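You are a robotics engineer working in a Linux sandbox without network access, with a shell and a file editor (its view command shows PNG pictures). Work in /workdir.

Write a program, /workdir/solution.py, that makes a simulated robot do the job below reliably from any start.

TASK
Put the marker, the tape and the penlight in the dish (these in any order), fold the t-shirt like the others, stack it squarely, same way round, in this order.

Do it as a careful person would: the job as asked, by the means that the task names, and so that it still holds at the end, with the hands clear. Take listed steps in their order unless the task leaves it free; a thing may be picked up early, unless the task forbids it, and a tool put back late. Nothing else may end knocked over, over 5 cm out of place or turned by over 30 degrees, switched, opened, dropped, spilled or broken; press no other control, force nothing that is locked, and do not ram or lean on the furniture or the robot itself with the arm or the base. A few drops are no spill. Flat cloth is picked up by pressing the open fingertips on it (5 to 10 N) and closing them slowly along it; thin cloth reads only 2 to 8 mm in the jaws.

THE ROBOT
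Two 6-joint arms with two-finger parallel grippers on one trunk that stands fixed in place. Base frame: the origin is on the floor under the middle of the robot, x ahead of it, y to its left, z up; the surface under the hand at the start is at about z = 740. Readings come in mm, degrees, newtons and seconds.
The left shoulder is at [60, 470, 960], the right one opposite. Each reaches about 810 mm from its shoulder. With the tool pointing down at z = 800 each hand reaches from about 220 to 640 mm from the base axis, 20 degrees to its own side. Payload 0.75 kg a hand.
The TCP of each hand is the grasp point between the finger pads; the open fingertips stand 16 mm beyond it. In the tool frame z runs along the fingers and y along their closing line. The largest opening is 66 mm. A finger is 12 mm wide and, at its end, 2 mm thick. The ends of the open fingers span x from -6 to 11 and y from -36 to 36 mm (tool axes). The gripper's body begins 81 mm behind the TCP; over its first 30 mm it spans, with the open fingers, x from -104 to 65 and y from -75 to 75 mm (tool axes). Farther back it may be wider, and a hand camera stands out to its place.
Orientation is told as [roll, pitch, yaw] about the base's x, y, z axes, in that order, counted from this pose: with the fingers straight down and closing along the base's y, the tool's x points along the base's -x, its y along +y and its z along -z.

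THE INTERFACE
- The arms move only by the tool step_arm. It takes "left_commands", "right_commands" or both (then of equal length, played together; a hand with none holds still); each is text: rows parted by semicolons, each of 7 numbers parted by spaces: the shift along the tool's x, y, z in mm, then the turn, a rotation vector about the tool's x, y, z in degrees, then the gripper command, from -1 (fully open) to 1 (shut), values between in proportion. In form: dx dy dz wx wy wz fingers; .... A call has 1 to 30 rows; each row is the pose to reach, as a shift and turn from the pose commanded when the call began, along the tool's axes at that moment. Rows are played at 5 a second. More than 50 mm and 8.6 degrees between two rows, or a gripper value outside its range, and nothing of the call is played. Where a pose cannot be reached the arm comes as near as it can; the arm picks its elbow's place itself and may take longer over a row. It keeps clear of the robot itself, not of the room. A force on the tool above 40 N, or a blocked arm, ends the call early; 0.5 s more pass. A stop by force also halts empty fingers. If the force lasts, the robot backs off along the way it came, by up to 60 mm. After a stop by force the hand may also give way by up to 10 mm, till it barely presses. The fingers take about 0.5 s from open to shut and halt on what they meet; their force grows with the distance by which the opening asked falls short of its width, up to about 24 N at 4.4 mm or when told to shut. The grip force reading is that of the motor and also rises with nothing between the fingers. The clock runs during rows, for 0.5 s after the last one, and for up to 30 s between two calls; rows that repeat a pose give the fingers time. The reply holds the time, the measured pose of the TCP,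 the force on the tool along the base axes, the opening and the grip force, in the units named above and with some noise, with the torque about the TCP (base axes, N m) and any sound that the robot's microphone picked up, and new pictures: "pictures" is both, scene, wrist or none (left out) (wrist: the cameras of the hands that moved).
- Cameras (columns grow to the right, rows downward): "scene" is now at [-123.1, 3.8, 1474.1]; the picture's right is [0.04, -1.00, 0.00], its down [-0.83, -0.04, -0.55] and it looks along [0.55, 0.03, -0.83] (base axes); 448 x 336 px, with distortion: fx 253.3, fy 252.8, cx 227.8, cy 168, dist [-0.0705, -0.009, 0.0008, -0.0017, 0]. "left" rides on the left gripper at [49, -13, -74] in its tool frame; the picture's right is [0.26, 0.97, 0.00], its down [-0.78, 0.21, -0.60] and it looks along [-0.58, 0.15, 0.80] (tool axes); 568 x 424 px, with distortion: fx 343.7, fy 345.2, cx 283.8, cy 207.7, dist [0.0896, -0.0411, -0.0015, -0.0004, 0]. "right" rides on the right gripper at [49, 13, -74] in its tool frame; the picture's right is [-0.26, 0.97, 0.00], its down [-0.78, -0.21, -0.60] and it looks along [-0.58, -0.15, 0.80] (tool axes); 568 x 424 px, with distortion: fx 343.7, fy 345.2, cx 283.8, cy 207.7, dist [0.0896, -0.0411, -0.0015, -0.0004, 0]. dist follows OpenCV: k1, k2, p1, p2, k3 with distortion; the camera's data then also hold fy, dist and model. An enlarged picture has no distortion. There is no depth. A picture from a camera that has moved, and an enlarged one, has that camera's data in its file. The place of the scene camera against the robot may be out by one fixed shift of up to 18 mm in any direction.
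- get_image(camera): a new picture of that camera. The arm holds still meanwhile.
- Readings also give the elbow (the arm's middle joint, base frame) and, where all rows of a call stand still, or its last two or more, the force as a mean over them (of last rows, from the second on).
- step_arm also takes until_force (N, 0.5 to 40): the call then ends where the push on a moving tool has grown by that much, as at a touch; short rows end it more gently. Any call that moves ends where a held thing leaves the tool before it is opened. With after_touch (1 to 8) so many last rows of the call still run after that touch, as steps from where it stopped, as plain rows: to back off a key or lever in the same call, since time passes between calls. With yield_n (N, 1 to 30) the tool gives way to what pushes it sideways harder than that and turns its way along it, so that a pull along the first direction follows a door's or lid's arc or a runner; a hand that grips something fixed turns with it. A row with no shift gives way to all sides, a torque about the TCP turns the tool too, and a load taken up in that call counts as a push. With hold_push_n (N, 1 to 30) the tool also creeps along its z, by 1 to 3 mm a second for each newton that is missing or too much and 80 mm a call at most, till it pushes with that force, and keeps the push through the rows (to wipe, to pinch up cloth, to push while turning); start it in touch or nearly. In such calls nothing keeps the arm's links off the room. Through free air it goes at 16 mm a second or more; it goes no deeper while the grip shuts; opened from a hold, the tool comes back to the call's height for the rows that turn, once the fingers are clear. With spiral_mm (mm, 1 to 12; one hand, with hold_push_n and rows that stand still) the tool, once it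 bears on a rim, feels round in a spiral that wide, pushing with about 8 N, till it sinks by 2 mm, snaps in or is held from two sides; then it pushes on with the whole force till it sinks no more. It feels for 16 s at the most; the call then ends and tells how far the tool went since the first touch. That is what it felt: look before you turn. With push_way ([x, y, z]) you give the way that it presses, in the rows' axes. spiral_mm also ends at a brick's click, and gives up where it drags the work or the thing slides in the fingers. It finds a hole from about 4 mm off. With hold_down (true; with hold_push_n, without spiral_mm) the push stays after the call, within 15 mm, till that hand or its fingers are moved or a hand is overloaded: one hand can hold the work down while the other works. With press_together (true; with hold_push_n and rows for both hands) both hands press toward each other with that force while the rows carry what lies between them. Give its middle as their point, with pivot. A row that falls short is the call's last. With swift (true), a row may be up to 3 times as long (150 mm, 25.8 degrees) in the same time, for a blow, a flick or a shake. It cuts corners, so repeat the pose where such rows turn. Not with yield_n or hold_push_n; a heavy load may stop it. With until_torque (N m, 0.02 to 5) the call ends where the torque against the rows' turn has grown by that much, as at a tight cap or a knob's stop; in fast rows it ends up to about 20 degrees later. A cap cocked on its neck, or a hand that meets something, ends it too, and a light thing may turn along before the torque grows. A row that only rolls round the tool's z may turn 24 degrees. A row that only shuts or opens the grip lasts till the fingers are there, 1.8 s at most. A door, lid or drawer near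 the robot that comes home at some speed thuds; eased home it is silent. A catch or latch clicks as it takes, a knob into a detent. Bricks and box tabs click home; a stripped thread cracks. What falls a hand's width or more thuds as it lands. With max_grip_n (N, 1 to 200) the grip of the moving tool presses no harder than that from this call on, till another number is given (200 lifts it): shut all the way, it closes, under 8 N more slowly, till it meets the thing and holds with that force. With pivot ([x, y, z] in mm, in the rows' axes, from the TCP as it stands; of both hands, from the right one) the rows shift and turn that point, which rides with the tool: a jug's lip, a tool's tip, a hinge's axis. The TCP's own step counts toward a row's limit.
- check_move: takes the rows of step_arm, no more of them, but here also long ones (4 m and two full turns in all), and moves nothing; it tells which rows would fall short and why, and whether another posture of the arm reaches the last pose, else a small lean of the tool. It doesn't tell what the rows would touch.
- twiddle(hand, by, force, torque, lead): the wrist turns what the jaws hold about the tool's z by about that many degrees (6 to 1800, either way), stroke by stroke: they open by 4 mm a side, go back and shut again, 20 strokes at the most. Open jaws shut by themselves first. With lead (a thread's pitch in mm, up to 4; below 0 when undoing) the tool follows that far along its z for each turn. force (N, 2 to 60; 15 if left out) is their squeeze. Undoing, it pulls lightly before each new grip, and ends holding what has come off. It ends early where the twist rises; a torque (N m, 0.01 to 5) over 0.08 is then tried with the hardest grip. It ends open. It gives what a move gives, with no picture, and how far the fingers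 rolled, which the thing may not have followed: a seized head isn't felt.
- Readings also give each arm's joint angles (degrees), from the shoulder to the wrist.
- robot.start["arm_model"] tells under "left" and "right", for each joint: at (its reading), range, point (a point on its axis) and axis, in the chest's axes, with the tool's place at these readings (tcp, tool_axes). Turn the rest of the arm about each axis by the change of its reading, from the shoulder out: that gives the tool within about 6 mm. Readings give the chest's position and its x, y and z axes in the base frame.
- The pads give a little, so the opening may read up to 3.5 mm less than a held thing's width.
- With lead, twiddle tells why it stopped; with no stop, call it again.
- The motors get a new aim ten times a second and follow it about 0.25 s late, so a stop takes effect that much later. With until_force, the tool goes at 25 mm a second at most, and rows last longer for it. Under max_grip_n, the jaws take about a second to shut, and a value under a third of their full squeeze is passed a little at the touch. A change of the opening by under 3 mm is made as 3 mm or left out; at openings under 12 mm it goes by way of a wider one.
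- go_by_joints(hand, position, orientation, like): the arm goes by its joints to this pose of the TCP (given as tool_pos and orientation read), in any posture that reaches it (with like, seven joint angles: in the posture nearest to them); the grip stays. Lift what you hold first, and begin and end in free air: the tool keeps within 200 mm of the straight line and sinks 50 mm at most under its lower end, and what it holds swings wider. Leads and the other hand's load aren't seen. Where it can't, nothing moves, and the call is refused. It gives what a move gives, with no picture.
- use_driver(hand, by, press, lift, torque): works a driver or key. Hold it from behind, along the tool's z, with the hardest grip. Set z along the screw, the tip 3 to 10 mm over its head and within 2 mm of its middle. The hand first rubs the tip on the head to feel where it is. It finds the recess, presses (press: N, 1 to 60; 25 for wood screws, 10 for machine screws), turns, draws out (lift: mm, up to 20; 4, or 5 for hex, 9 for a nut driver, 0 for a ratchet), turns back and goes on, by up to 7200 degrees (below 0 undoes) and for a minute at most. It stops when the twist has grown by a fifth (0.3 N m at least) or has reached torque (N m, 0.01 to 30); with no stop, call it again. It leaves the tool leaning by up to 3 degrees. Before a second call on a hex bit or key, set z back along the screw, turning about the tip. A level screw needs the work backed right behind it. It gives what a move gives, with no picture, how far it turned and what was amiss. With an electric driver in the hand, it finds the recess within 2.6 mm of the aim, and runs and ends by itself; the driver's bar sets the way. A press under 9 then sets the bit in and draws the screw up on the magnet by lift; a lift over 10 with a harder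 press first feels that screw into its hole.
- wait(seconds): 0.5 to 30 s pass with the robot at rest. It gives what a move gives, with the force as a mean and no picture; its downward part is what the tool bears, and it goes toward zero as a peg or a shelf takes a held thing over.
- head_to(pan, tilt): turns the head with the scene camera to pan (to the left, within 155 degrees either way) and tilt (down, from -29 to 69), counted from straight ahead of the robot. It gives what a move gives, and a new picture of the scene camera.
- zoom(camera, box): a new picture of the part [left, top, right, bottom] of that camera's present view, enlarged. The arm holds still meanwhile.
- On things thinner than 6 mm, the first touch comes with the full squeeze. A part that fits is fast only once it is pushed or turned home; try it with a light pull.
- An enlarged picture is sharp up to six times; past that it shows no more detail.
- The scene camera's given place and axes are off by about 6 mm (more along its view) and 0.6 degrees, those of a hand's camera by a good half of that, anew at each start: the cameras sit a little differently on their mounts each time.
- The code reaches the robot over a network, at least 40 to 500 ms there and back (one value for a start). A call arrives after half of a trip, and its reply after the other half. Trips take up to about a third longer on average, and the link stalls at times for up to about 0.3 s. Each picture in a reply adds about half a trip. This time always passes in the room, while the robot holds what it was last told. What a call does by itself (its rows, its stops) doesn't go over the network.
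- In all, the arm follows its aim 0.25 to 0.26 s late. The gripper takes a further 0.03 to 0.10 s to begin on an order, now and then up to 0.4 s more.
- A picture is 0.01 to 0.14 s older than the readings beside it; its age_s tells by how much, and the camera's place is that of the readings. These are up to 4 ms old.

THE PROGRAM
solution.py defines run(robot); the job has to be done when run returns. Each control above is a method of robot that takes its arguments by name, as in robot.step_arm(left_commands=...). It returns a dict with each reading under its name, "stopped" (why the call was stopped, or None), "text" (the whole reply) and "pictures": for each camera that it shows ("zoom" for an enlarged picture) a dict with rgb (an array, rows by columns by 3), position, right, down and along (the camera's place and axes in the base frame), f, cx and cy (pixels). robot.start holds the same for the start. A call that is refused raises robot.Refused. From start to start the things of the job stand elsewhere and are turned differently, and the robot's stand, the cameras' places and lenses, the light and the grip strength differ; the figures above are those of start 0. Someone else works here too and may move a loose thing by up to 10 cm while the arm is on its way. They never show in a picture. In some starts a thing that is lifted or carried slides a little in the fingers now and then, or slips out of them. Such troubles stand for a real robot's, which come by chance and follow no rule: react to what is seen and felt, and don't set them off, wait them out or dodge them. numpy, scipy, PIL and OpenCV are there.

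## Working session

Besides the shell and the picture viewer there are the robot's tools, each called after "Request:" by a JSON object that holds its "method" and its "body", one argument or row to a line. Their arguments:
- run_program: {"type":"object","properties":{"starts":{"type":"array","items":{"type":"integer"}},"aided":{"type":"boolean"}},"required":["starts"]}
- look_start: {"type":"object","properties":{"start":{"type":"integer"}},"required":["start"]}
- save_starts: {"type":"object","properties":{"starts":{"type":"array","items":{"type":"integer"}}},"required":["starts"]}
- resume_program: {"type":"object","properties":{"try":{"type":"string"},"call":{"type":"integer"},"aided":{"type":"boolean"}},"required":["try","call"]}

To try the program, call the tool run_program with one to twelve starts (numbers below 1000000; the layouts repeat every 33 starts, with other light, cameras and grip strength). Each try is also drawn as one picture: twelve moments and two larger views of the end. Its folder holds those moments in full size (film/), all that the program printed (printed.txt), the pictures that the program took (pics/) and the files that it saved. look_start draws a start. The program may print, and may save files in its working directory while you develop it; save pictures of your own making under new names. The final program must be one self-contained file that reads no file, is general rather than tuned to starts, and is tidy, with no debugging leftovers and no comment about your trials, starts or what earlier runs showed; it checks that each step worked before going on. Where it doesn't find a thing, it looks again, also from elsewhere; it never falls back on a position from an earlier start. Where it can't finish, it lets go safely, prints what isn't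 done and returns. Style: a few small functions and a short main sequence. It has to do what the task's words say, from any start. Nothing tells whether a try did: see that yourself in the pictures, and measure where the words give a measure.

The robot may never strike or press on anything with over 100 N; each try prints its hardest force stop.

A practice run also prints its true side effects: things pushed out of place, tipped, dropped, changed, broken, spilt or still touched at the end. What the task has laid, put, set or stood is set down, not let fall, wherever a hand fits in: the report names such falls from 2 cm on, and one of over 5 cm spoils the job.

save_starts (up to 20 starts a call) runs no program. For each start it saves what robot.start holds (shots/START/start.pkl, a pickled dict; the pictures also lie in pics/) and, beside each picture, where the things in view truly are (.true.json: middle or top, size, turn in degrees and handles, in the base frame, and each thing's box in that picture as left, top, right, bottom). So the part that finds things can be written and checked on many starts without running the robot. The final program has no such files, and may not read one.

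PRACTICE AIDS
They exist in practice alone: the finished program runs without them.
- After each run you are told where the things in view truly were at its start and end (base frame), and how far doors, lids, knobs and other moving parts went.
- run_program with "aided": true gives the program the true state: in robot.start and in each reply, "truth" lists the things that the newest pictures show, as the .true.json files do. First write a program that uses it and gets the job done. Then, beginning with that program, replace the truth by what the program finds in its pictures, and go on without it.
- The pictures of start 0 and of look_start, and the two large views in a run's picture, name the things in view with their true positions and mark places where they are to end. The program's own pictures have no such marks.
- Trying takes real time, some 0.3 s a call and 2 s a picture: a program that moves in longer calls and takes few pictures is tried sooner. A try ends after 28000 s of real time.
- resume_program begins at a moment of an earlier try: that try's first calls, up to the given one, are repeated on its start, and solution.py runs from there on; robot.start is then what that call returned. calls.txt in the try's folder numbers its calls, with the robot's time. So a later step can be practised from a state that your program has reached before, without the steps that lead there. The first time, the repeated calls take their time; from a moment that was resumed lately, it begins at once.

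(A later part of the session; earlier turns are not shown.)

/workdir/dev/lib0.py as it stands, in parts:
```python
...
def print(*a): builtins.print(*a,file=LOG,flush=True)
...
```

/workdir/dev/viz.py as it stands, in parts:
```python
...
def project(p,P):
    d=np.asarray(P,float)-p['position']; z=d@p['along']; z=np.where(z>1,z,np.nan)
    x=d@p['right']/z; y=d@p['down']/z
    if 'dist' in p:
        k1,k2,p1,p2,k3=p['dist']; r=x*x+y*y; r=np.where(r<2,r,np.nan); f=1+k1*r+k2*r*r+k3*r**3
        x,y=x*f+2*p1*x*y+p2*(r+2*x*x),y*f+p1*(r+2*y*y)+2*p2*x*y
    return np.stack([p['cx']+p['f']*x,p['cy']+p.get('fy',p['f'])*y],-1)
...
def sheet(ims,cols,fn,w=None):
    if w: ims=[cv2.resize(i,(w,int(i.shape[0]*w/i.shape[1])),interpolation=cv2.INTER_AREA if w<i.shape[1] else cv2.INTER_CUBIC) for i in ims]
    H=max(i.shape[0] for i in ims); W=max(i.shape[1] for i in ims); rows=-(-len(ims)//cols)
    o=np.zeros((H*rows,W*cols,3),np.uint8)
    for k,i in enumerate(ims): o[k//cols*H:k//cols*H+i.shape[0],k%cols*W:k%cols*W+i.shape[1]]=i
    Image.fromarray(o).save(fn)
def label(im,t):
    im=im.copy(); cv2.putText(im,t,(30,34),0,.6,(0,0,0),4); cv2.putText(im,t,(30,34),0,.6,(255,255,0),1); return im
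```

```bash
cd /workdir; cat dev/e6.py; cat dev/d1.py; cat dev/ids.py; cat dev/viz.py; cat dev/seq.py
```

```text
SG={'left':1,'right':-1}
def catenary(L,H,mu=.8):
    Lt=np.arange(20,L); a=mu*Lt; sh=np.sqrt(H*H+2*a*H); k=np.argmin(abs(Lt+sh-L))
    return Lt[k]+a[k]*np.arcsinh(sh[k]/a[k])
def arc(p0,p1,hgt,z0,z1,n=8):
    return [P3((p0+p1)/2+(p0-p1)/2*math.cos(a),z0+(z1-z0)*a/math.pi+hgt*math.sin(a)) for a in np.linspace(0,math.pi,n+1)[1:]]
def run(robot):
    b=B2(robot); b.T=time.time(); sid=start_id(robot)
    flow,par,hemrel,W,rel={0:('A',50,'high',36,'air'),1:('A',90,'press',36,'press'),5:('A',130,'high',24,'press'),8:('A',70,'higher',24,'air'),9:('A',110,'higher',30,'press'),
        10:('B2',0,'high',30,'air'),11:('B2',1,'higher',30,'press'),21:('B1',70,'high',30,'press'),25:('B1',110,'higher',30,'air')}[sid]
    b.last=robot.head_to(pan=0,tilt=50)
    b.park(); b.look('init')
    mk,tp=truth(b,'marker'),truth(b,'tape')
    b.shift_item('right',tp,V(650,-540)); b.shift_item('right',mk,V(675,-630))
    pl,ds=truth(b,'penlight'),truth(b,'dish'); dc=V(*ds['centre'][:2])
    yc={'A':-62,'B2':25,'B1':-35}[flow]; yd={'A':400,'B2':480,'B1':510}[flow]
    c=V(*pl['centre']); yaw=(pl['yaw']-azim('left',c)+90)%180-90+azim('left',c); R=level('left',c,yaw)
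    b.tips(left=[(P3(c,830),R,-1),(P3(c,765),)]); b.lower({'left':P3(c,744)}); b.go(left=(None,None,1),hold=1,kw=dict(free=False))
    q=dc+V(0,-15); b.tips(left=[(P3(c,830),),(P3(q,830),ori(0)),(P3(q,770),),(P3(q,745),)]); b.go(left=(None,None,gw(45)),hold=2)
    q=dc+V(0,40); b.tips(left=[(P3(dc+V(0,-15),810),),(P3(q,810),ori(-90),-1),(P3(q,752),)]); b.tips(step=20,left=[(V(dc[0],yd+58,752),),(V(dc[0],yd+45,752),),(V(dc[0],yd+45,830),)])
    hl,hr=V(181,175),V(252,-292); e=(hl-hr)/np.linalg.norm(hl-hr); n=V(e[1],-e[0]); c=(hl+hr)/2
    hw=180
    b.pinch({h:(c+SG[h]*hw*e+16*n,ori(8,-18,8),W,V(0,0)) for h in SH},over=860)
    PL,PR,PF,PN=-443,-729,568,196
    O=PF if flow=='A' else 590; hw=174; H=330
    xh=O+35-catenary(660,H)
    def way(pts): return {h:[(V(x,yc+SG[h]*hw,z),reach(h,V(x,yc+SG[h]*hw,z),ori(0,l,0))) for x,z,l in pts] for h in SH}
    b.tips(**way([(250,830,-18),(240,960,-10),(xh,740+H,0)]),step=40); b.look('up')
    xh-=b.shirt['neck'][0]+20-O; b.tips(**way([(xh,740+H,0)]),step=15); b.look('up2')
    def frame():
        oc=np.array(b.shirt['own_corners'])[:,:2]; N=V(*b.shirt['neck'][:2])
        v=oc[2]-oc[3]; v/=np.linalg.norm(v); u=V(v[1],-v[0]); return N+20*u,u,v
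    def release(hs,out,how='air',surf=748,w=None):
        if how=='press':
            b.lower({h:P3(b.tip(h),surf-4) for h in hs}); b.show('press',hs)
            b.go(hold=1,kw=dict(free=False),**{h:(None,None,gw(w or W+6)) for h in hs})
            b.tips(**{h:[(b.ctip(h)+V(0,0,30),),(b.ctip(h)+V(*(out*15),90),)] for h in hs}); return
        b.go(hold=1,**{h:(None,None,gw(34)) for h in hs})
        b.tips(**{h:[(b.ctip(h)+V(*(out*12),25),),(b.ctip(h)+V(*(out*15),80),)] for h in hs})
    Ox=frame()[0][0]
    zr,xr={'press':(762,149),'high':(795,150),'higher':(835,165)}[hemrel]
    b.tips(**way([(Ox-365,1070,0),(Ox-290,980,-10),(Ox-215,890,-25),(Ox-xr,zr,-35)]),step=40); b.show('over'); b.look('over')
    release(SH,V(1,0),'press' if hemrel=='press' else 'air')
    b.park(); b.look('half')
    O,u,v=frame(); ang=math.degrees(math.atan2(u[1],u[0])); print('O',O,ang)
    def S(d,w): return O-d*u+w*v
    def away(h):
        q=V(380,SG[h]*400,900); b.tips(step=49,**{h:(q,ori(0))})
    def cuff(h):
        sg=SG[h]; q=S(208,sg*300)
        b.pinch({h:(q,level(h,P3(q,758),ang),W,V(0,0))}); return q
    def flap(h,wf=143):
        sg=SG[h]; q=cuff(h)
        b.tips(step=35,**{h:[(p,reach(h,p,ori(ang))) for p in arc(q,S(208,sg*(2*wf-300)),100,748,765)]}); b.show('laid',[h])
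        release([h],-sg*v,rel,750); away(h)
    def edge(h,q,out,lean=0,W=50,z=742):
        yaw=math.degrees(math.atan2(out[1],out[0]))+90; yaw=(yaw+90)%180-90
        p=q-out*(W/2-10); R=ori(yaw,lean,math.degrees(math.atan2(-out[1],-out[0])))
        if p[0]<235: R=Rot.from_euler('y',18,degrees=True).as_matrix()@R
        R=reach(h,P3(p,760),R)
        b.pinch({h:(p,R,W,V(0,0))},over=850,z=z); return p,R
    def pilelook(name):
        b.tips(right=[(P3(b.ctip('right'),900),),(V(330,-200,1000),ori(0))])
        b.last=robot.head_to(pan=-42,tilt=46); b.look(name,[140,95,330,237])
    def outline(x):
        pts=cloth_pts(b.pic,752,None,yr=(-425,460)); m=abs(pts[:,0]-x)<25; return pts[m,1].min()+off,pts[m,1].max()+off
    pts=cloth_pts(b.pic,745,None,yr=(-425,460)); oc=np.array(b.shirt['own_corners']); off=(oc[2,1]+oc[3,1])/2-(pts[:,1].min()+pts[:,1].max())/2; print('off',off)
    def corners():
        for k,(x,dx) in enumerate(((PN+62,-22),(PF-85,18))):
            p=V(x,PR+52); b.pinch({'right':(p,ori(0),30,V(0,0))},z=790,over=870)
            b.tips(step=12,right=[(P3(p,800),),(P3(p+V(dx,-24),800),)]); release(['right'],V(0,-1),rel,790,36)
        pilelook('end2')
    def middrag(q):
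        p,R=edge('right',q,V(0,-1),lean=15); x=PF-190
        ways=[(P3(p,755),),(V(x,PL+130,757),ori(0,15,90)),(V(x,PL+50,800),),(V(x,PL-40,805),)]
        b.tips(step=25,right=ways); b.look('rawclimb',[200,90,420,255])
        b.tips(step=25,right=[(V(x,PL-100,797),),(V(x,PR+15,797),)]); release(['right'],V(0,-1),rel,790,50)
    if flow=='A':
        flap('left'); b.look('flap')
        q=cuff('right'); dy=-305-O[1]
        b.tips(step=25,right=[(P3(q+V(0,-20),790),),(P3(q+V(0,dy/2),800),),(P3(q+V(PF-O[0],dy+10),792),)]); b.look('rawdrag',[130,75,400,277])
        dy=-305-b.shirt['neck'][1]; b.tips(step=15,right=[(b.ctip('right')+V(0,min(dy,0),0),)]); release(['right'],V(0,-1),rel,783)
        b.tips(right=(V(330,-700,960),ori(0))); b.look('dragged',[130,75,400,277])
        x=PF-195; p,R=edge('right',V(x,outline(x)[1]),V(0,1),lean=20)
        P=arc(p,V(p[0],PR+22),par,748,802,10); ways=[(x,ori(0,20-40*(i+1)/10,-90)) for i,x in enumerate(P)]
        b.tips(step=35,right=ways); release(['right'],V(0,-1),rel,790,50)
        pilelook('end'); corners()
    if flow=='B1':
        flap('right'); b.look('flap'); x=O[0]-195; y=outline(x)[0]
        p=V(x,y+20); b.pinch({'left':(p,level('left',P3(p,758),-75),36,V(0,0))},over=850); R=b.cmd['left'][1]
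        P=arc(p,V(x,y+572-32),par,748,765,10); b.tips(step=35,left=[(q,level('left',q,-75)) for q in P]); release(['left'],V(0,1),rel,752)
        b.tips(left=(V(330,600,960),ori(0))); b.look('flipped',[60,75,330,277])
        middrag(V(x,outline(x)[0])); pilelook('end')
    if flow=='B2':
        flap('right'); b.look('flap')
        G={}
        for h,x in (('right',O[0]-372+45),('left',O[0]-105)):
            y=outline(x)[0]; q=V(x,y+22)
            G[h]=(q,level(h,P3(q,758),-55),36,V(0,0)) if h=='left' else (V(x,y+15),ori(0,15,90),50,V(0,0))
        b.pinch(G,over=850); b.look('rawgrip')
        y0=G['left'][0][1]
        def way2(pts): return {h:[(V(G[h][0][0],y,z),reach(h,V(G[h][0][0],y,z),ori(-55) if h=='left' else ori(0),585)) for y,z in pts] for h in SH}
        yh=-125
        b.tips(step=30,**way2([(y0+10,800),(y0+10,900),(yh-10,985)])); b.show('hung'); b.look('rawhung')
        b.tips(step=30,**way2([[(yh+40,940),(yh+110,850),(yh+190,800),(yh+262,775)],[(yh+60,970),(yh+150,900),(yh+220,820),(yh+262,775)]][par])); b.show('laid'); b.look('rawlaid')
        release(SH,V(0,1),rel,752); b.park(); b.look('flipped'); x=O[0]-195
        middrag(V(x,outline(x)[0])); pilelook('end')
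def run(robot):
    b=B2(robot); b.T=time.time()
    b.tips(step=49,**{h:[(P3(b.ctip(h),1000),),(V(300,sg*560,1080),ori(0),1)] for h,sg in (('left',1),('right',-1))})
    r=robot.head_to(pan=-8,tilt=50); sc=r['pictures']['scene']; D={'scene':sc,'truth':r['truth'],'tips':[],'wrist':[]}
    def zoom(pts):
        q=project(sc,np.array(pts,float)); lo=np.maximum(q.min(0),0); hi=np.minimum(q.max(0),[448,336])
        return robot.zoom(camera='scene',box=[int(lo[0]),int(lo[1]),int(hi[0])+0,int(hi[1])+0])['pictures']['zoom']
    def area(x0,x1,y0,y1): return zoom([(x,y,z) for x in (x0,x1) for y in (y0,y1) for z in (740,790)])
    D['all']=area(180,900,-800,560); D['L']=area(180,780,100,560); D['M']=area(180,880,-470,380); D['R']=area(180,720,-800,-200)
    for pl,pr in (((330,300,820),(330,-600,830)),((560,300,800),(560,-680,830)),((560,60,820),(560,-350,820)),((330,60,820),(330,-250,820))):
        b.tips(step=49,left=[(V(*pl)+V(0,0,40),ori(0)),(V(*pl),)],right=[(V(*pr)+V(0,0,40),ori(0)),(V(*pr),)])
        for h in SH:
            t=b.tip(h); c=project(sc,t); box=[int(c[0]-38),int(c[1]-32),int(c[0]+38),int(c[1]+25)]; box=[max(box[0],0),box[1],min(box[2],448),box[3]]
            D['tips'].append((h,b.pos(h),b.rot(h),robot.zoom(camera='scene',box=box)['pictures']['zoom']))
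    T={t['name']:t for t in D['truth'] if 'centre' in t}
    for n,h in (('penlight','left'),('tape','right'),('marker','right'),('dish','left')):
        if n not in T: continue
        t=T[n]; c=V(*t['centre']); yaw=((t['yaw'] if n!='dish' else 0)-azim(h,c)+90)%180-90+azim(h,c); R=level(h,c,yaw)
        for back,z in ((45,830),(15,800)):
            q=P3(c[:2]-back*uv(yaw),z); q[0]=max(q[0],250)
            b.tips(step=49,**{h:[(q+V(0,0,30),R,-1),(q,)]}); D['wrist'].append((n,h,b.pos(h),b.rot(h),robot.get_image(camera=h)['pictures'][h]))
        b.tips(**{h:(q+V(0,0,70),)})
    pickle.dump(D,open('data.pkl','wb'))
IDS={(335.2, 109.0, 1046.3): 0, (338.8, 97.3, 982.9): 1, (339.7, 701.4, 1061.3): 2, (339.2, 94.1, 1006.1): 3, (339.7, 95.6, 984.2): 4, (386.6, 154.9, 953.5): 5, (342.3, 83.7, 1021.2): 6, (319.0, 151.1, 1013.1): 7, (328.2, 129.4, 1037.6): 8, (277.4, 79.5, 1067.4): 9, (265.2, 116.2, 1076.8): 10, (262.9, 121.8, 1078.2): 11, (396.3, 237.5, 1016.4): 12, (363.7, 204.8, 1018.3): 13, (353.3, 222.1, 1013.9): 14, (281.3, 66.1, 1047.2): 15, (383.7, 162.9, 976.8): 16, (324.0, 140.9, 1051.9): 17, (368.6, 196.1, 1000.0): 18, (322.5, 144.4, 1011.0): 19, (282.8, 57.7, 1079.1): 20, (377.1, 179.1, 994.1): 21, (271.0, 100.5, 1071.4): 22, (341.6, 87.5, 1028.7): 23, (313.9, 161.8, 1034.4): 24, (323.1, 142.6, 1001.4): 25, (326.7, 133.1, 1021.2): 26, (318.1, 153.6, 1035.9): 27, (332.9, 117.0, 1010.5): 28, (323.0, 142.8, 1022.4): 29, (321.2, 146.1, 1018.5): 30, (277.4, 79.3, 1054.0): 31, (303.8, 181.9, 1068.3): 32}
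import pickle,json,sys,glob,numpy as np,cv2
from PIL import Image
def loadpic(f):
    if f.endswith('.pkl'): return pickle.load(open(f,'rb'))
    d=json.load(open(f[:-4]+'.json')); d={k:(np.array(v) if isinstance(v,list) else v) for k,v in d.items()}
    d['rgb']=np.array(Image.open(f).convert('RGB')); return d
def project(p,P):
    d=np.asarray(P,float)-p['position']; z=d@p['along']; z=np.where(z>1,z,np.nan)
    x=d@p['right']/z; y=d@p['down']/z
    if 'dist' in p:
        k1,k2,p1,p2,k3=p['dist']; r=x*x+y*y; r=np.where(r<2,r,np.nan); f=1+k1*r+k2*r*r+k3*r**3
        x,y=x*f+2*p1*x*y+p2*(r+2*x*x),y*f+p1*(r+2*y*y)+2*p2*x*y
    return np.stack([p['cx']+p['f']*x,p['cy']+p.get('fy',p['f'])*y],-1)
def ortho(pics,z=742,xr=(100,1050),yr=(-850,750),res=1.25,grid=True):
    xs=np.arange(xr[1],xr[0],-res); ys=np.arange(yr[1],yr[0],-res)
    X,Y=np.meshgrid(xs,ys,indexing='ij'); out=np.zeros(X.shape+(3,),np.uint8)
    for p in pics:
        uv=np.nan_to_num(project(p,np.stack([X,Y,X*0+z],-1)),nan=-9).astype(np.float32)-0.0
        h,w=p['rgb'].shape[:2]; ok=(uv[...,0]>=0)&(uv[...,0]<w-1)&(uv[...,1]>=0)&(uv[...,1]<h-1)
        out[ok]=cv2.remap(p['rgb'],uv[...,0],uv[...,1],cv2.INTER_CUBIC)[ok]
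    if grid:
        g=out.copy()
        for x in range(int(np.ceil(xr[0]/100))*100,xr[1],100):
            r=int((xr[1]-x)/res); cv2.line(g,(0,r),(g.shape[1],r),(255,255,255),1); cv2.putText(out,str(x),(2,r-2),0,.4,(255,255,0),1); cv2.putText(g,str(x),(2,r-2),0,.4,(255,255,0),1)
        for y in range(int(np.ceil(yr[0]/100))*100,yr[1],100):
            c=int((yr[1]-y)/res); cv2.line(g,(c,0),(c,g.shape[0]),(255,255,255),1); cv2.putText(out,str(y),(c+2,12),0,.4,(255,255,0),1); cv2.putText(g,str(y),(c+2,12),0,.4,(255,255,0),1)
        out=cv2.addWeighted(out,.75,g,.25,0)
    return out
def sheet(ims,cols,fn,w=None):
    if w: ims=[cv2.resize(i,(w,int(i.shape[0]*w/i.shape[1])),interpolation=cv2.INTER_AREA if w<i.shape[1] else cv2.INTER_CUBIC) for i in ims]
    H=max(i.shape[0] for i in ims); W=max(i.shape[1] for i in ims); rows=-(-len(ims)//cols)
    o=np.zeros((H*rows,W*cols,3),np.uint8)
    for k,i in enumerate(ims): o[k//cols*H:k//cols*H+i.shape[0],k%cols*W:k%cols*W+i.shape[1]]=i
    Image.fromarray(o).save(fn)
def label(im,t):
    im=im.copy(); cv2.putText(im,t,(30,34),0,.6,(0,0,0),4); cv2.putText(im,t,(30,34),0,.6,(255,255,0),1); return im
from viz import *
import os
def tile(f,w,xr=(150,780),yr=(-450,350),z=745):
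    p=loadpic(f); n=os.path.basename(f)[:-4]; s=f.split('/')[-2].split('start')[-1]
    raw=any(k in n for k in ('grip','edge','hang','hung','turned','fwd','up','raw'))
    if 'end' in n or 'pile' in n: im=ortho([p],z=795,xr=(100,730),yr=(-900,-100),res=800/w)
    elif raw or p['right'][0]<-0.3: im=cv2.resize(p['rgb'],(w,int(w*p['rgb'].shape[0]/p['rgb'].shape[1])),interpolation=cv2.INTER_AREA if w<p['rgb'].shape[1] else cv2.INTER_CUBIC)
    else: im=ortho([p],z=z,xr=xr,yr=yr,res=(yr[1]-yr[0])/w)
    return label(im[:,:w],s+' '+n)
if __name__=='__main__':
    run,starts,names=sys.argv[1],sys.argv[2].split(','),sys.argv[3].split(','); cols=int(sys.argv[4]) if len(sys.argv)>4 else 4
    ims=[]
    for s in starts:
        for n in names:
            for f in sorted(glob.glob(f'../runs/{run}_*{s}/[0-9]*_{n}.pkl')):
                if f.split('/')[-2].endswith('start'+s) or s=='': ims.append(tile(f,1440//cols))
    sheet(ims,cols,'out/b.png')
```

```bash
cd /workdir/dev; cat > a1.py <<'E'
from viz import *
ims=[]
for s in (2,3,4,6,7,12,13,17,20,23,28,29):
    D=pickle.load(open(f'../runs/012_start{s}/data.pkl','rb'))
    ims.append(label(D['scene']['rgb'],str(s)))
    print(s,[ (t['name'],t.get('centre')) for t in D['truth'] if 'centre' in t], D['all']['rgb'].shape, D['all']['f'], D['L']['f'],D['R']['f'],D['M']['f'], D['scene']['position'])
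sheet(ims,4,'out/b.png')
E
python3 a1.py
```

```text
2 [('marker', [390.0, -339.0, 751.0]), ('tape', [511.0, -370.0, 753.0]), ('penlight', [606.0, 350.0, 749.0]), ('work t-shirt', [590.0, -58.0, 750.0]), ('folded t-shirt', [482.0, -586.0, 769.0]), ('folded t-shirt', [500.0, -593.0, 749.0])] (333, 448, 3) 216.6 463.1 459.0 366.1 [-115.5  -12.9 1483.9]
3 [('marker', [372.0, -355.0, 751.0]), ('tape', [497.0, -373.0, 753.0]), ('penlight', [583.0, 362.0, 749.0]), ('work t-shirt', [590.0, -58.0, 750.0]), ('folded t-shirt', [482.0, -586.0, 769.0]), ('folded t-shirt', [500.0, -593.0, 749.0]), ('dish', [417.0, 321.0, 755.0])] (333, 448, 3) 216.5 462.9 458.3 367.6 [-115.6  -13.  1483.9]
4 [('marker', [333.0, -336.0, 751.0]), ('tape', [522.0, -369.0, 753.0]), ('penlight', [615.0, 398.0, 749.0]), ('work t-shirt', [540.0, -58.0, 750.0]), ('folded t-shirt', [432.0, -586.0, 769.0]), ('folded t-shirt', [450.0, -593.0, 749.0]), ('dish', [358.0, 297.0, 755.0])] (333, 448, 3) 216.4 465.7 458.8 367.4 [-115.6  -12.9 1483.9]
6 [('marker', [342.0, -344.0, 751.0]), ('tape', [479.0, -344.0, 753.0]), ('penlight', [440.0, 259.0, 749.0]), ('work t-shirt', [490.0, -58.0, 750.0]), ('folded t-shirt', [382.0, -586.0, 769.0]), ('folded t-shirt', [400.0, -593.0, 749.0]), ('dish', [311.0, 273.0, 755.0])] (333, 448, 3) 226.6 465.6 498.6 367.2 [-115.5  -12.9 1483.9]
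7 [('marker', [269.0, -334.0, 751.0]), ('tape', [453.0, -322.0, 753.0]), ('penlight', [487.0, 429.0, 749.0]), ('work t-shirt', [490.0, -8.0, 750.0]), ('folded t-shirt', [382.0, -536.0, 769.0]), ('folded t-shirt', [400.0, -543.0, 749.0]), ('dish', [297.0, 370.0, 755.0])] (333, 448, 3) 217.1 468.3 458.8 366.5 [-115.5  -12.7 1483.9]
12 [('marker', [317.0, -276.0, 751.0]), ('tape', [498.0, -295.0, 753.0]), ('penlight', [568.0, 401.0, 749.0]), ('work t-shirt', [540.0, -8.0, 750.0]), ('folded t-shirt', [432.0, -536.0, 769.0]), ('folded t-shirt', [450.0, -543.0, 749.0]), ('dish', [337.0, 365.0, 755.0])] (333, 448, 3) 234.7 470.6 518.6 367.6 [-115.6  -12.7 1483.7]
13 [('marker', [394.0, -311.0, 751.0]), ('tape', [529.0, -296.0, 753.0]), ('penlight', [579.0, 400.0, 749.0]), ('work t-shirt', [540.0, -8.0, 750.0]), ('folded t-shirt', [432.0, -536.0, 769.0]), ('folded t-shirt', [450.0, -543.0, 749.0]), ('dish', [349.0, 380.0, 755.0])] (333, 448, 3) 216.3 463.7 458.3 366.6 [-115.4  -12.8 1484. ]
17 [('marker', [270.0, -336.0, 751.0]), ('tape', [424.0, -368.0, 753.0]), ('penlight', [484.0, 359.0, 749.0]), ('work t-shirt', [490.0, -58.0, 750.0]), ('folded t-shirt', [382.0, -586.0, 769.0]), ('folded t-shirt', [400.0, -593.0, 749.0])] (333, 448, 3) 216.4 466.2 457.3 367.3 [-115.6  -12.8 1483.8]
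20 [('marker', [279.0, -379.0, 751.0]), ('tape', [401.0, -389.0, 753.0]), ('penlight', [442.0, 269.0, 749.0]), ('work t-shirt', [490.0, -108.0, 750.0]), ('folded t-shirt', [382.0, -636.0, 769.0]), ('folded t-shirt', [400.0, -643.0, 749.0]), ('dish', [302.0, 288.0, 755.0])] (333, 448, 3) 219.4 464.5 468.8 367.3 [-115.5  -12.8 1484. ]
23 [('marker', [297.0, -334.0, 751.0]), ('tape', [429.0, -359.0, 753.0]), ('penlight', [433.0, 276.0, 749.0]), ('work t-shirt', [490.0, -58.0, 750.0]), ('folded t-shirt', [382.0, -586.0, 769.0]), ('folded t-shirt', [400.0, -593.0, 749.0]), ('dish', [292.0, 337.0, 755.0])] (333, 448, 3) 217.5 464.3 460.6 367.7 [-115.7  -12.7 1483.7]
28 [('marker', [353.0, -338.0, 751.0]), ('tape', [480.0, -342.0, 753.0]), ('penlight', [647.0, 404.0, 749.0]), ('work t-shirt', [540.0, -58.0, 750.0]), ('folded t-shirt', [432.0, -586.0, 769.0]), ('folded t-shirt', [450.0, -593.0, 749.0]), ('dish', [384.0, 344.0, 755.0])] (333, 448, 3) 216.9 465.4 461.1 368.4 [-115.6  -12.9 1483.7]
29 [('marker', [322.0, -353.0, 751.0]), ('tape', [475.0, -369.0, 753.0]), ('penlight', [623.0, 391.0, 749.0]), ('work t-shirt', [490.0, -58.0, 750.0]), ('folded t-shirt', [382.0, -586.0, 769.0]), ('folded t-shirt', [400.0, -593.0, 749.0]), ('dish', [368.0, 297.0, 755.0])] (333, 448, 3) 219.3 466.6 467.0 367.6 [-115.6  -12.7 1483.7]
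```

View /workdir/dev/out/b.png

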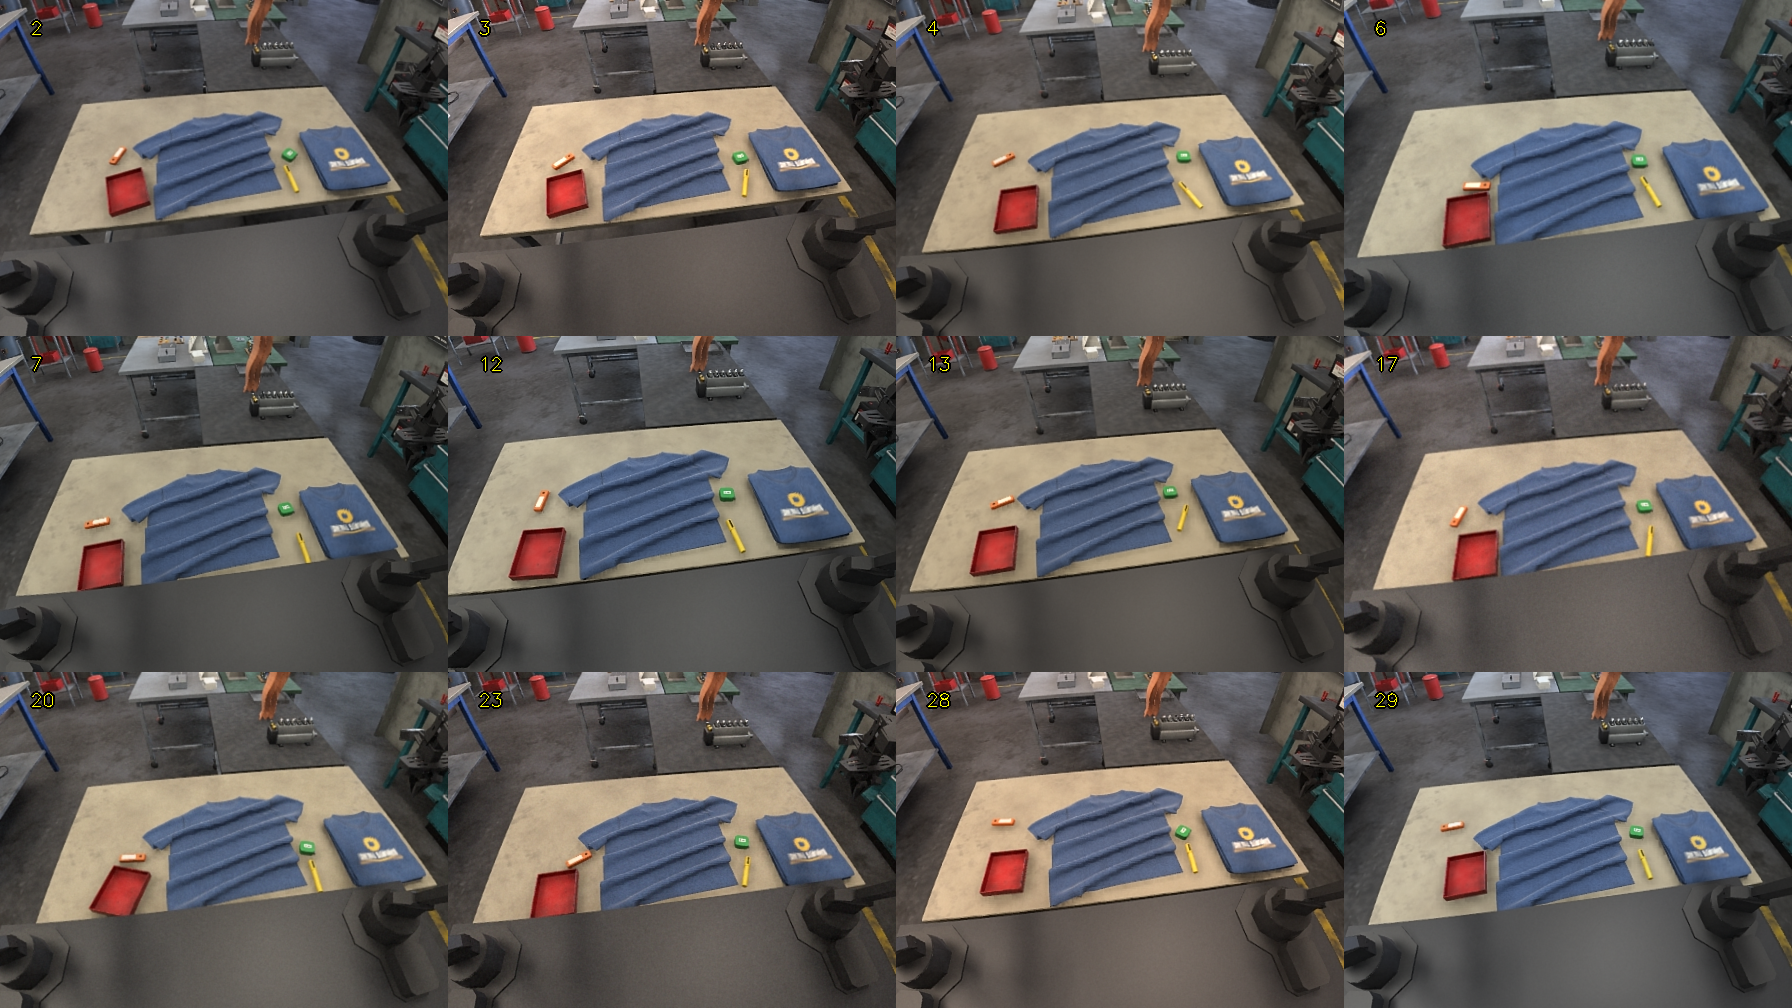

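```bash
cd /workdir/dev; cat > a2.py <<'E'
from viz import *
ims=[]
for s in (2,6,12,17):
    D=pickle.load(open(f'../runs/012_start{s}/data.pkl','rb'))
    for h,p,R,pic in D['tips']:
        im=pic['rgb'].copy(); q=project(pic,p+R@np.array([2.5,0,16.]))
        cv2.drawMarker(im,(int(q[0]),int(q[1])),(255,0,0),0,12,1)
        ims.append(label(im,f'{s} {h}'))
sheet(ims,8,'out/b.png',240)
print(D['tips'][0][3]['rgb'].shape)
E
python3 a2.py
```

```text
(333, 448, 3)
```

View /workdir/dev/out/b.png

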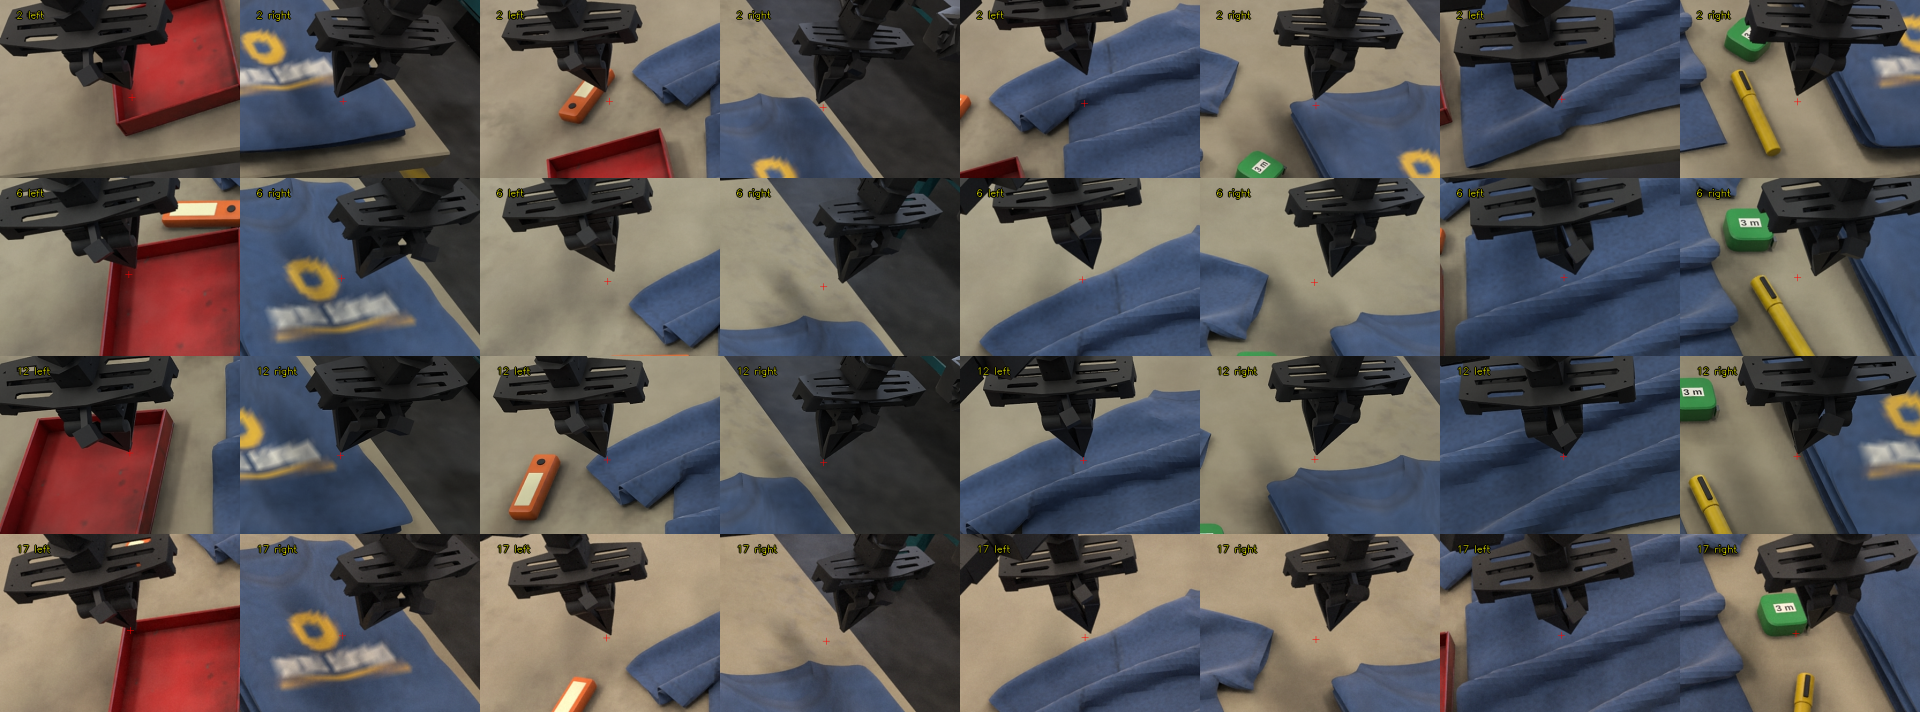

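```bash
cd /workdir/dev; cat > a3.py <<'E'
from viz import *
ims=[]
for s in (3,6,12):
    D=pickle.load(open(f'../runs/012_start{s}/data.pkl','rb'))
    T={t['name']:t for t in D['truth'] if 'centre' in t}
    for n,h,p,R,pic in D['wrist']:
        im=pic['rgb'].copy()
        for sg in (-1,1):
            q=project(pic,p+R@np.array([2.5,sg*33,16.]))
            cv2.drawMarker(im,(int(q[0]),int(q[1])),(255,0,0),0,12,1)
        q=project(pic,T[n]['centre']); cv2.drawMarker(im,(int(q[0]),int(q[1])),(0,255,255),0,18,2)
        ims.append(label(im,f'{s} {h}'))
sheet(ims,6,'out/b.png',320)
print(pic.keys())
E
python3 a3.py
```

```text
dict_keys(['position', 'right', 'down', 'along', 'f', 'cx', 'cy', 'fy', 'dist', 'model', 'age_s', 'rgb'])
```

View /workdir/dev/out/b.png

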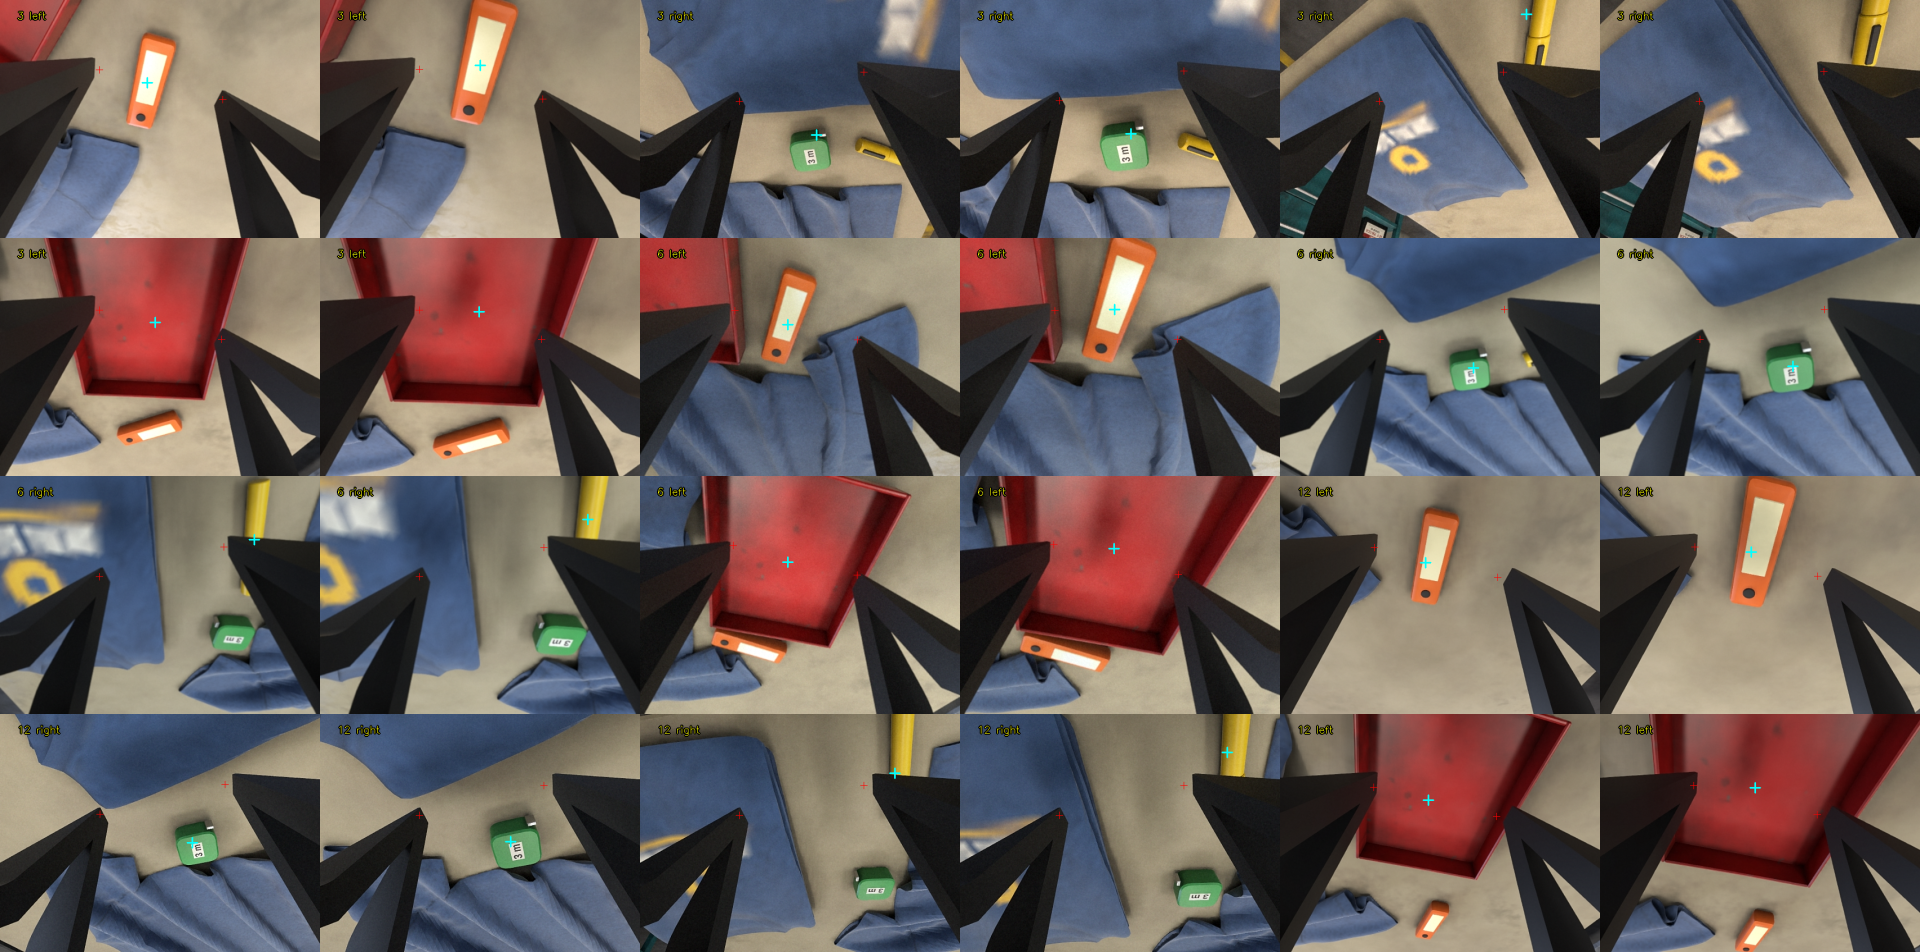

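```bash
cd /workdir; cat runs/012_start6/log.txt; tail -22 runs/012_start6/calls.txt | cut -c1-260; cd dev; python3 - <<'E'
from viz import *
for s in (3,6,12):
    D=pickle.load(open(f'../runs/012_start{s}/data.pkl','rb'))
    T={t['name']:t for t in D['truth'] if 'centre' in t}
    for n,h,p,R,pic in D['wrist']:
        print(s,n,T[n]['centre'],T[n].get('yaw'),np.round(p+R@np.array([2.5,0,16.])),np.round(R[:,2],2),np.round(R[:,1],2))
E
```

```text
SHORT left [-1. 83. 23.]
17 13.8 s zoom
18 14.0 s zoom
19 17.2 s step_arm
20 17.3 s get_image
21 18.5 s step_arm
22 18.6 s get_image
23 19.6 s step_arm
24 22.4 s step_arm
25 22.5 s get_image
26 23.6 s step_arm
27 23.7 s get_image
28 24.7 s step_arm
29 27.3 s step_arm
30 27.4 s get_image
31 28.5 s step_arm
32 28.6 s get_image
33 29.6 s step_arm
34 32.8 s step_arm
35 32.9 s get_image
36 34.0 s step_arm
37 34.1 s get_image
38 35.1 s step_arm
3 penlight [583.0, 362.0, 749.0] -50.0 [558. 398. 832.] [ 0.01 -0.01 -1.  ] [ 0.76  0.65 -0.  ]
3 penlight [583.0, 362.0, 749.0] -50.0 [575. 370. 802.] [ 0.01 -0.01 -1.  ] [ 0.77  0.64 -0.  ]
3 tape [497.0, -373.0, 753.0] -81.0 [ 506. -509.  863.] [ 0.01  0.01 -1.  ] [-0.99 -0.15 -0.01]
3 tape [497.0, -373.0, 753.0] -81.0 [ 500. -478.  832.] [ 0.    0.01 -1.  ] [-0.99 -0.16 -0.01]
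3 marker [372.0, -355.0, 751.0] -23.0 [ 333. -429.  866.] [ 0.    0.01 -1.  ] [0.39 0.92 0.01]
3 marker [372.0, -355.0, 751.0] -23.0 [ 360. -441.  835.] [ 0.    0.02 -1.  ] [0.39 0.92 0.02]
3 dish [417.0, 321.0, 755.0] -78.0 [376. 318. 834.] [ 0.02 -0.01 -1.  ] [ 0.    1.   -0.01]
3 dish [417.0, 321.0, 755.0] -78.0 [403. 320. 802.] [ 0.01 -0.01 -1.  ] [ 0.    1.   -0.01]
6 penlight [440.0, 259.0, 749.0] -96.0 [445. 304. 833.] [ 0.  0. -1.] [ 1.  -0.1 -0. ]
6 penlight [440.0, 259.0, 749.0] -96.0 [442. 274. 802.] [ 0. -0. -1.] [ 0.99 -0.1   0.  ]
6 tape [479.0, -344.0, 753.0] -97.0 [ 474. -480.  865.] [ 0.    0.01 -1.  ] [-0.99  0.13 -0.  ]
6 tape [479.0, -344.0, 753.0] -97.0 [ 479. -450.  835.] [ 0.    0.01 -1.  ] [-0.99  0.12 -0.  ]
6 marker [342.0, -344.0, 751.0] 10.0 [ 299. -444.  865.] [ 0.    0.01 -1.  ] [-0.17  0.99  0.01]
6 marker [342.0, -344.0, 751.0] 10.0 [ 329. -438.  835.] [ 0.    0.01 -1.  ] [-0.17  0.99  0.01]
6 dish [311.0, 273.0, 755.0] -85.0 [268. 273. 832.] [ 0.01  0.   -1.  ] [-0.01  1.    0.  ]
6 dish [311.0, 273.0, 755.0] -85.0 [296. 273. 802.] [ 0.  0. -1.] [-0.01  1.    0.  ]
12 penlight [568.0, 401.0, 749.0] -8.0 [521. 409. 834.] [ 0. -0. -1.] [ 0.13  0.99 -0.  ]
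12 penlight [568.0, 401.0, 749.0] -8.0 [550. 405. 800.] [-0.01 -0.   -1.  ] [ 0.13  0.99 -0.  ]
12 tape [498.0, -295.0, 753.0] -96.0 [ 494. -430.  866.] [ 0.01  0.02 -1.  ] [-0.99  0.11 -0.01]
12 tape [498.0, -295.0, 753.0] -96.0 [ 497. -400.  835.] [ 0.01  0.01 -1.  ] [-0.99  0.1  -0.01]
12 marker [317.0, -276.0, 751.0] 7.0 [ 273. -375.  866.] [ 0.01  0.02 -1.  ] [-0.12  0.99  0.01]
12 marker [317.0, -276.0, 751.0] 7.0 [ 304. -368.  835.] [ 0.01  0.01 -1.  ] [-0.12  0.99  0.01]
12 dish [337.0, 365.0, 755.0] -93.0 [294. 365. 834.] [ 0.01 -0.   -1.  ] [-0.  1. -0.]
12 dish [337.0, 365.0, 755.0] -93.0 [322. 364. 804.] [ 0.01  0.   -1.  ] [-0.  1.  0.]
```

```bash
cd /workdir/dev; cat > a4.py <<'E'
from viz import *
from scipy.spatial.transform import Rotation as Rot
from scipy.optimize import least_squares
def find_tip(pic,tip,R):
    rgb=cv2.GaussianBlur(pic['rgb'].astype(np.float32),(0,0),1.0); v=rgb.max(2)
    q=project(pic,tip); d=q-project(pic,tip-30*R[:,2]); d/=np.linalg.norm(d)
    ref=np.percentile(v,60)
    m=((v<0.52*ref)&(rgb.max(2)-rgb.min(2)<22)).astype(np.uint8)
    m=cv2.morphologyEx(m,cv2.MORPH_OPEN,np.ones((3,3),np.uint8))
    n,l,st,c=cv2.connectedComponentsWithStats(m); k=1+np.argmax(st[1:,4])
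    yx=np.argwhere(l==k)[:,::-1]; s=yx@d
    return yx[s>s.max()-2].mean(0),l==k
def moved(pic,x):
    Q=Rot.from_rotvec(x[3:],degrees=True).as_matrix(); p=dict(pic); p['position']=pic['position']+x[:3]
    for k in ('right','down','along'): p[k]=Q@pic[k]
    return p
if __name__=='__main__':
  ims=[]
  for s in (2,3,4,6,7,12,13,17,20,23,28,29):
    D=pickle.load(open(f'../runs/012_start{s}/data.pkl','rb')); obs=[]
    for i,(h,p,R,pic) in enumerate(D['tips']):
        tip=p+R@np.array([2.5,0,16.]); q,m=find_tip(pic,tip,R)
        im=pic['rgb'].copy(); im[m]//=2; im[m,1]+=60; cv2.drawMarker(im,(int(q[0]),int(q[1])),(255,0,0),0,22,2)
        ims.append(label(im,f'{s} {h}')); 
        if i!=3: obs.append((pic,tip,q))
    def res(x): return np.concatenate([(project(moved(p,x),t)-q)*np.linalg.norm(t-p['position'])/p['f']/3 for p,t,q in obs]+[x[:3]/10,x[3:]/.5])
    r=least_squares(res,np.zeros(6),loss='soft_l1'); print(s,np.round(r.x,1),np.round(res(r.x)[:-6]*3,0))
    D['fix']=r.x; pickle.dump(r.x,open(f'out/fix{s}.pkl','wb'))
  sheet(ims,12,'out/b.png',160)
E
python3 a4.py
```

```text
2 [-0.1  1.2 -0.7 -0.3  0.7  0.1] [ -1.   1.   4.   1.   2.   0.  -6.  27.  -0.   1.   7. -18. -92. -72.]
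3 [  9.6  -6.5 -20.5   0.    0.    0.2] [  0.   1.   0.   1.  -3.   1.   5.  -5.  -0.   1.   6.   1. -89. -68.]
4 [ 11.9  -8.5 -12.6  -0.2  -0.2   0.1] [ -0.   0.  -0.   2.  -1.  -0.   2.  -1.   1.  -1.  21.  58. -88. -83.]
6 [ 10.8  13.3 -13.1  -0.3   0.5   0.4] [  0.   0.   2.   1.   1.   1.  -1.   3.  -0.   1.  -0.  -2. -89. -89.]
7 [21.   9.6  2.1 -0.2  0.   0. ] [ -0.   0.   2.   0.   1.  -1.  -1.  14.   1.   2.  -1.  -2. -37. -73.]
12 [ 2.4  5.  -4.1 -0.1  0.2 -0.2] [  0.   1.   3.   2.   1.   0.   0.   0.  -0.   1.  -1.  -1. -46. -86.]
13 [ 12.3   3.1 -12.1   0.2   0.   -0.1] [ -1.  -2.   0.   1.   2.  -3.  -3.  10.   1.   0.  18.  52. -42. -90.]
17 [ 11.3   8.3 -17.3   0.4   0.2  -0.1] [ -0.   0.   1.   1.  -0.   0.   1.   0.   1.   2.   0.  -1. -97. -99.]
20 [  5.   -0.  -18.2   0.    0.    0.5] [   1.    2.   -1.    1.   -2.   -1.    1.    0.    3.    1.    3.    1.
 -128.  -80.]
23 [-0.1 -4.8 -9.1 -0.1  0.1  0.1] [ -0.   2.  -0.   1.  -1.   1.   3.  -8.   1.   1.   3.   2. -93. -94.]
28 [  6.   -3.1 -19.5  -0.1   0.1   0.2] [  1.  -0.   2.  -0.  -1.   0.   1.  -2.  -1.   3.   3.  56. -97. -97.]
29 [-4.8  1.8 -0.8 -0.   0.3 -0.4] [ -1.   0.   1.   1.  -0.  -1.   1.   1.   2.   1.   0.   0. -99. -99.]
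```

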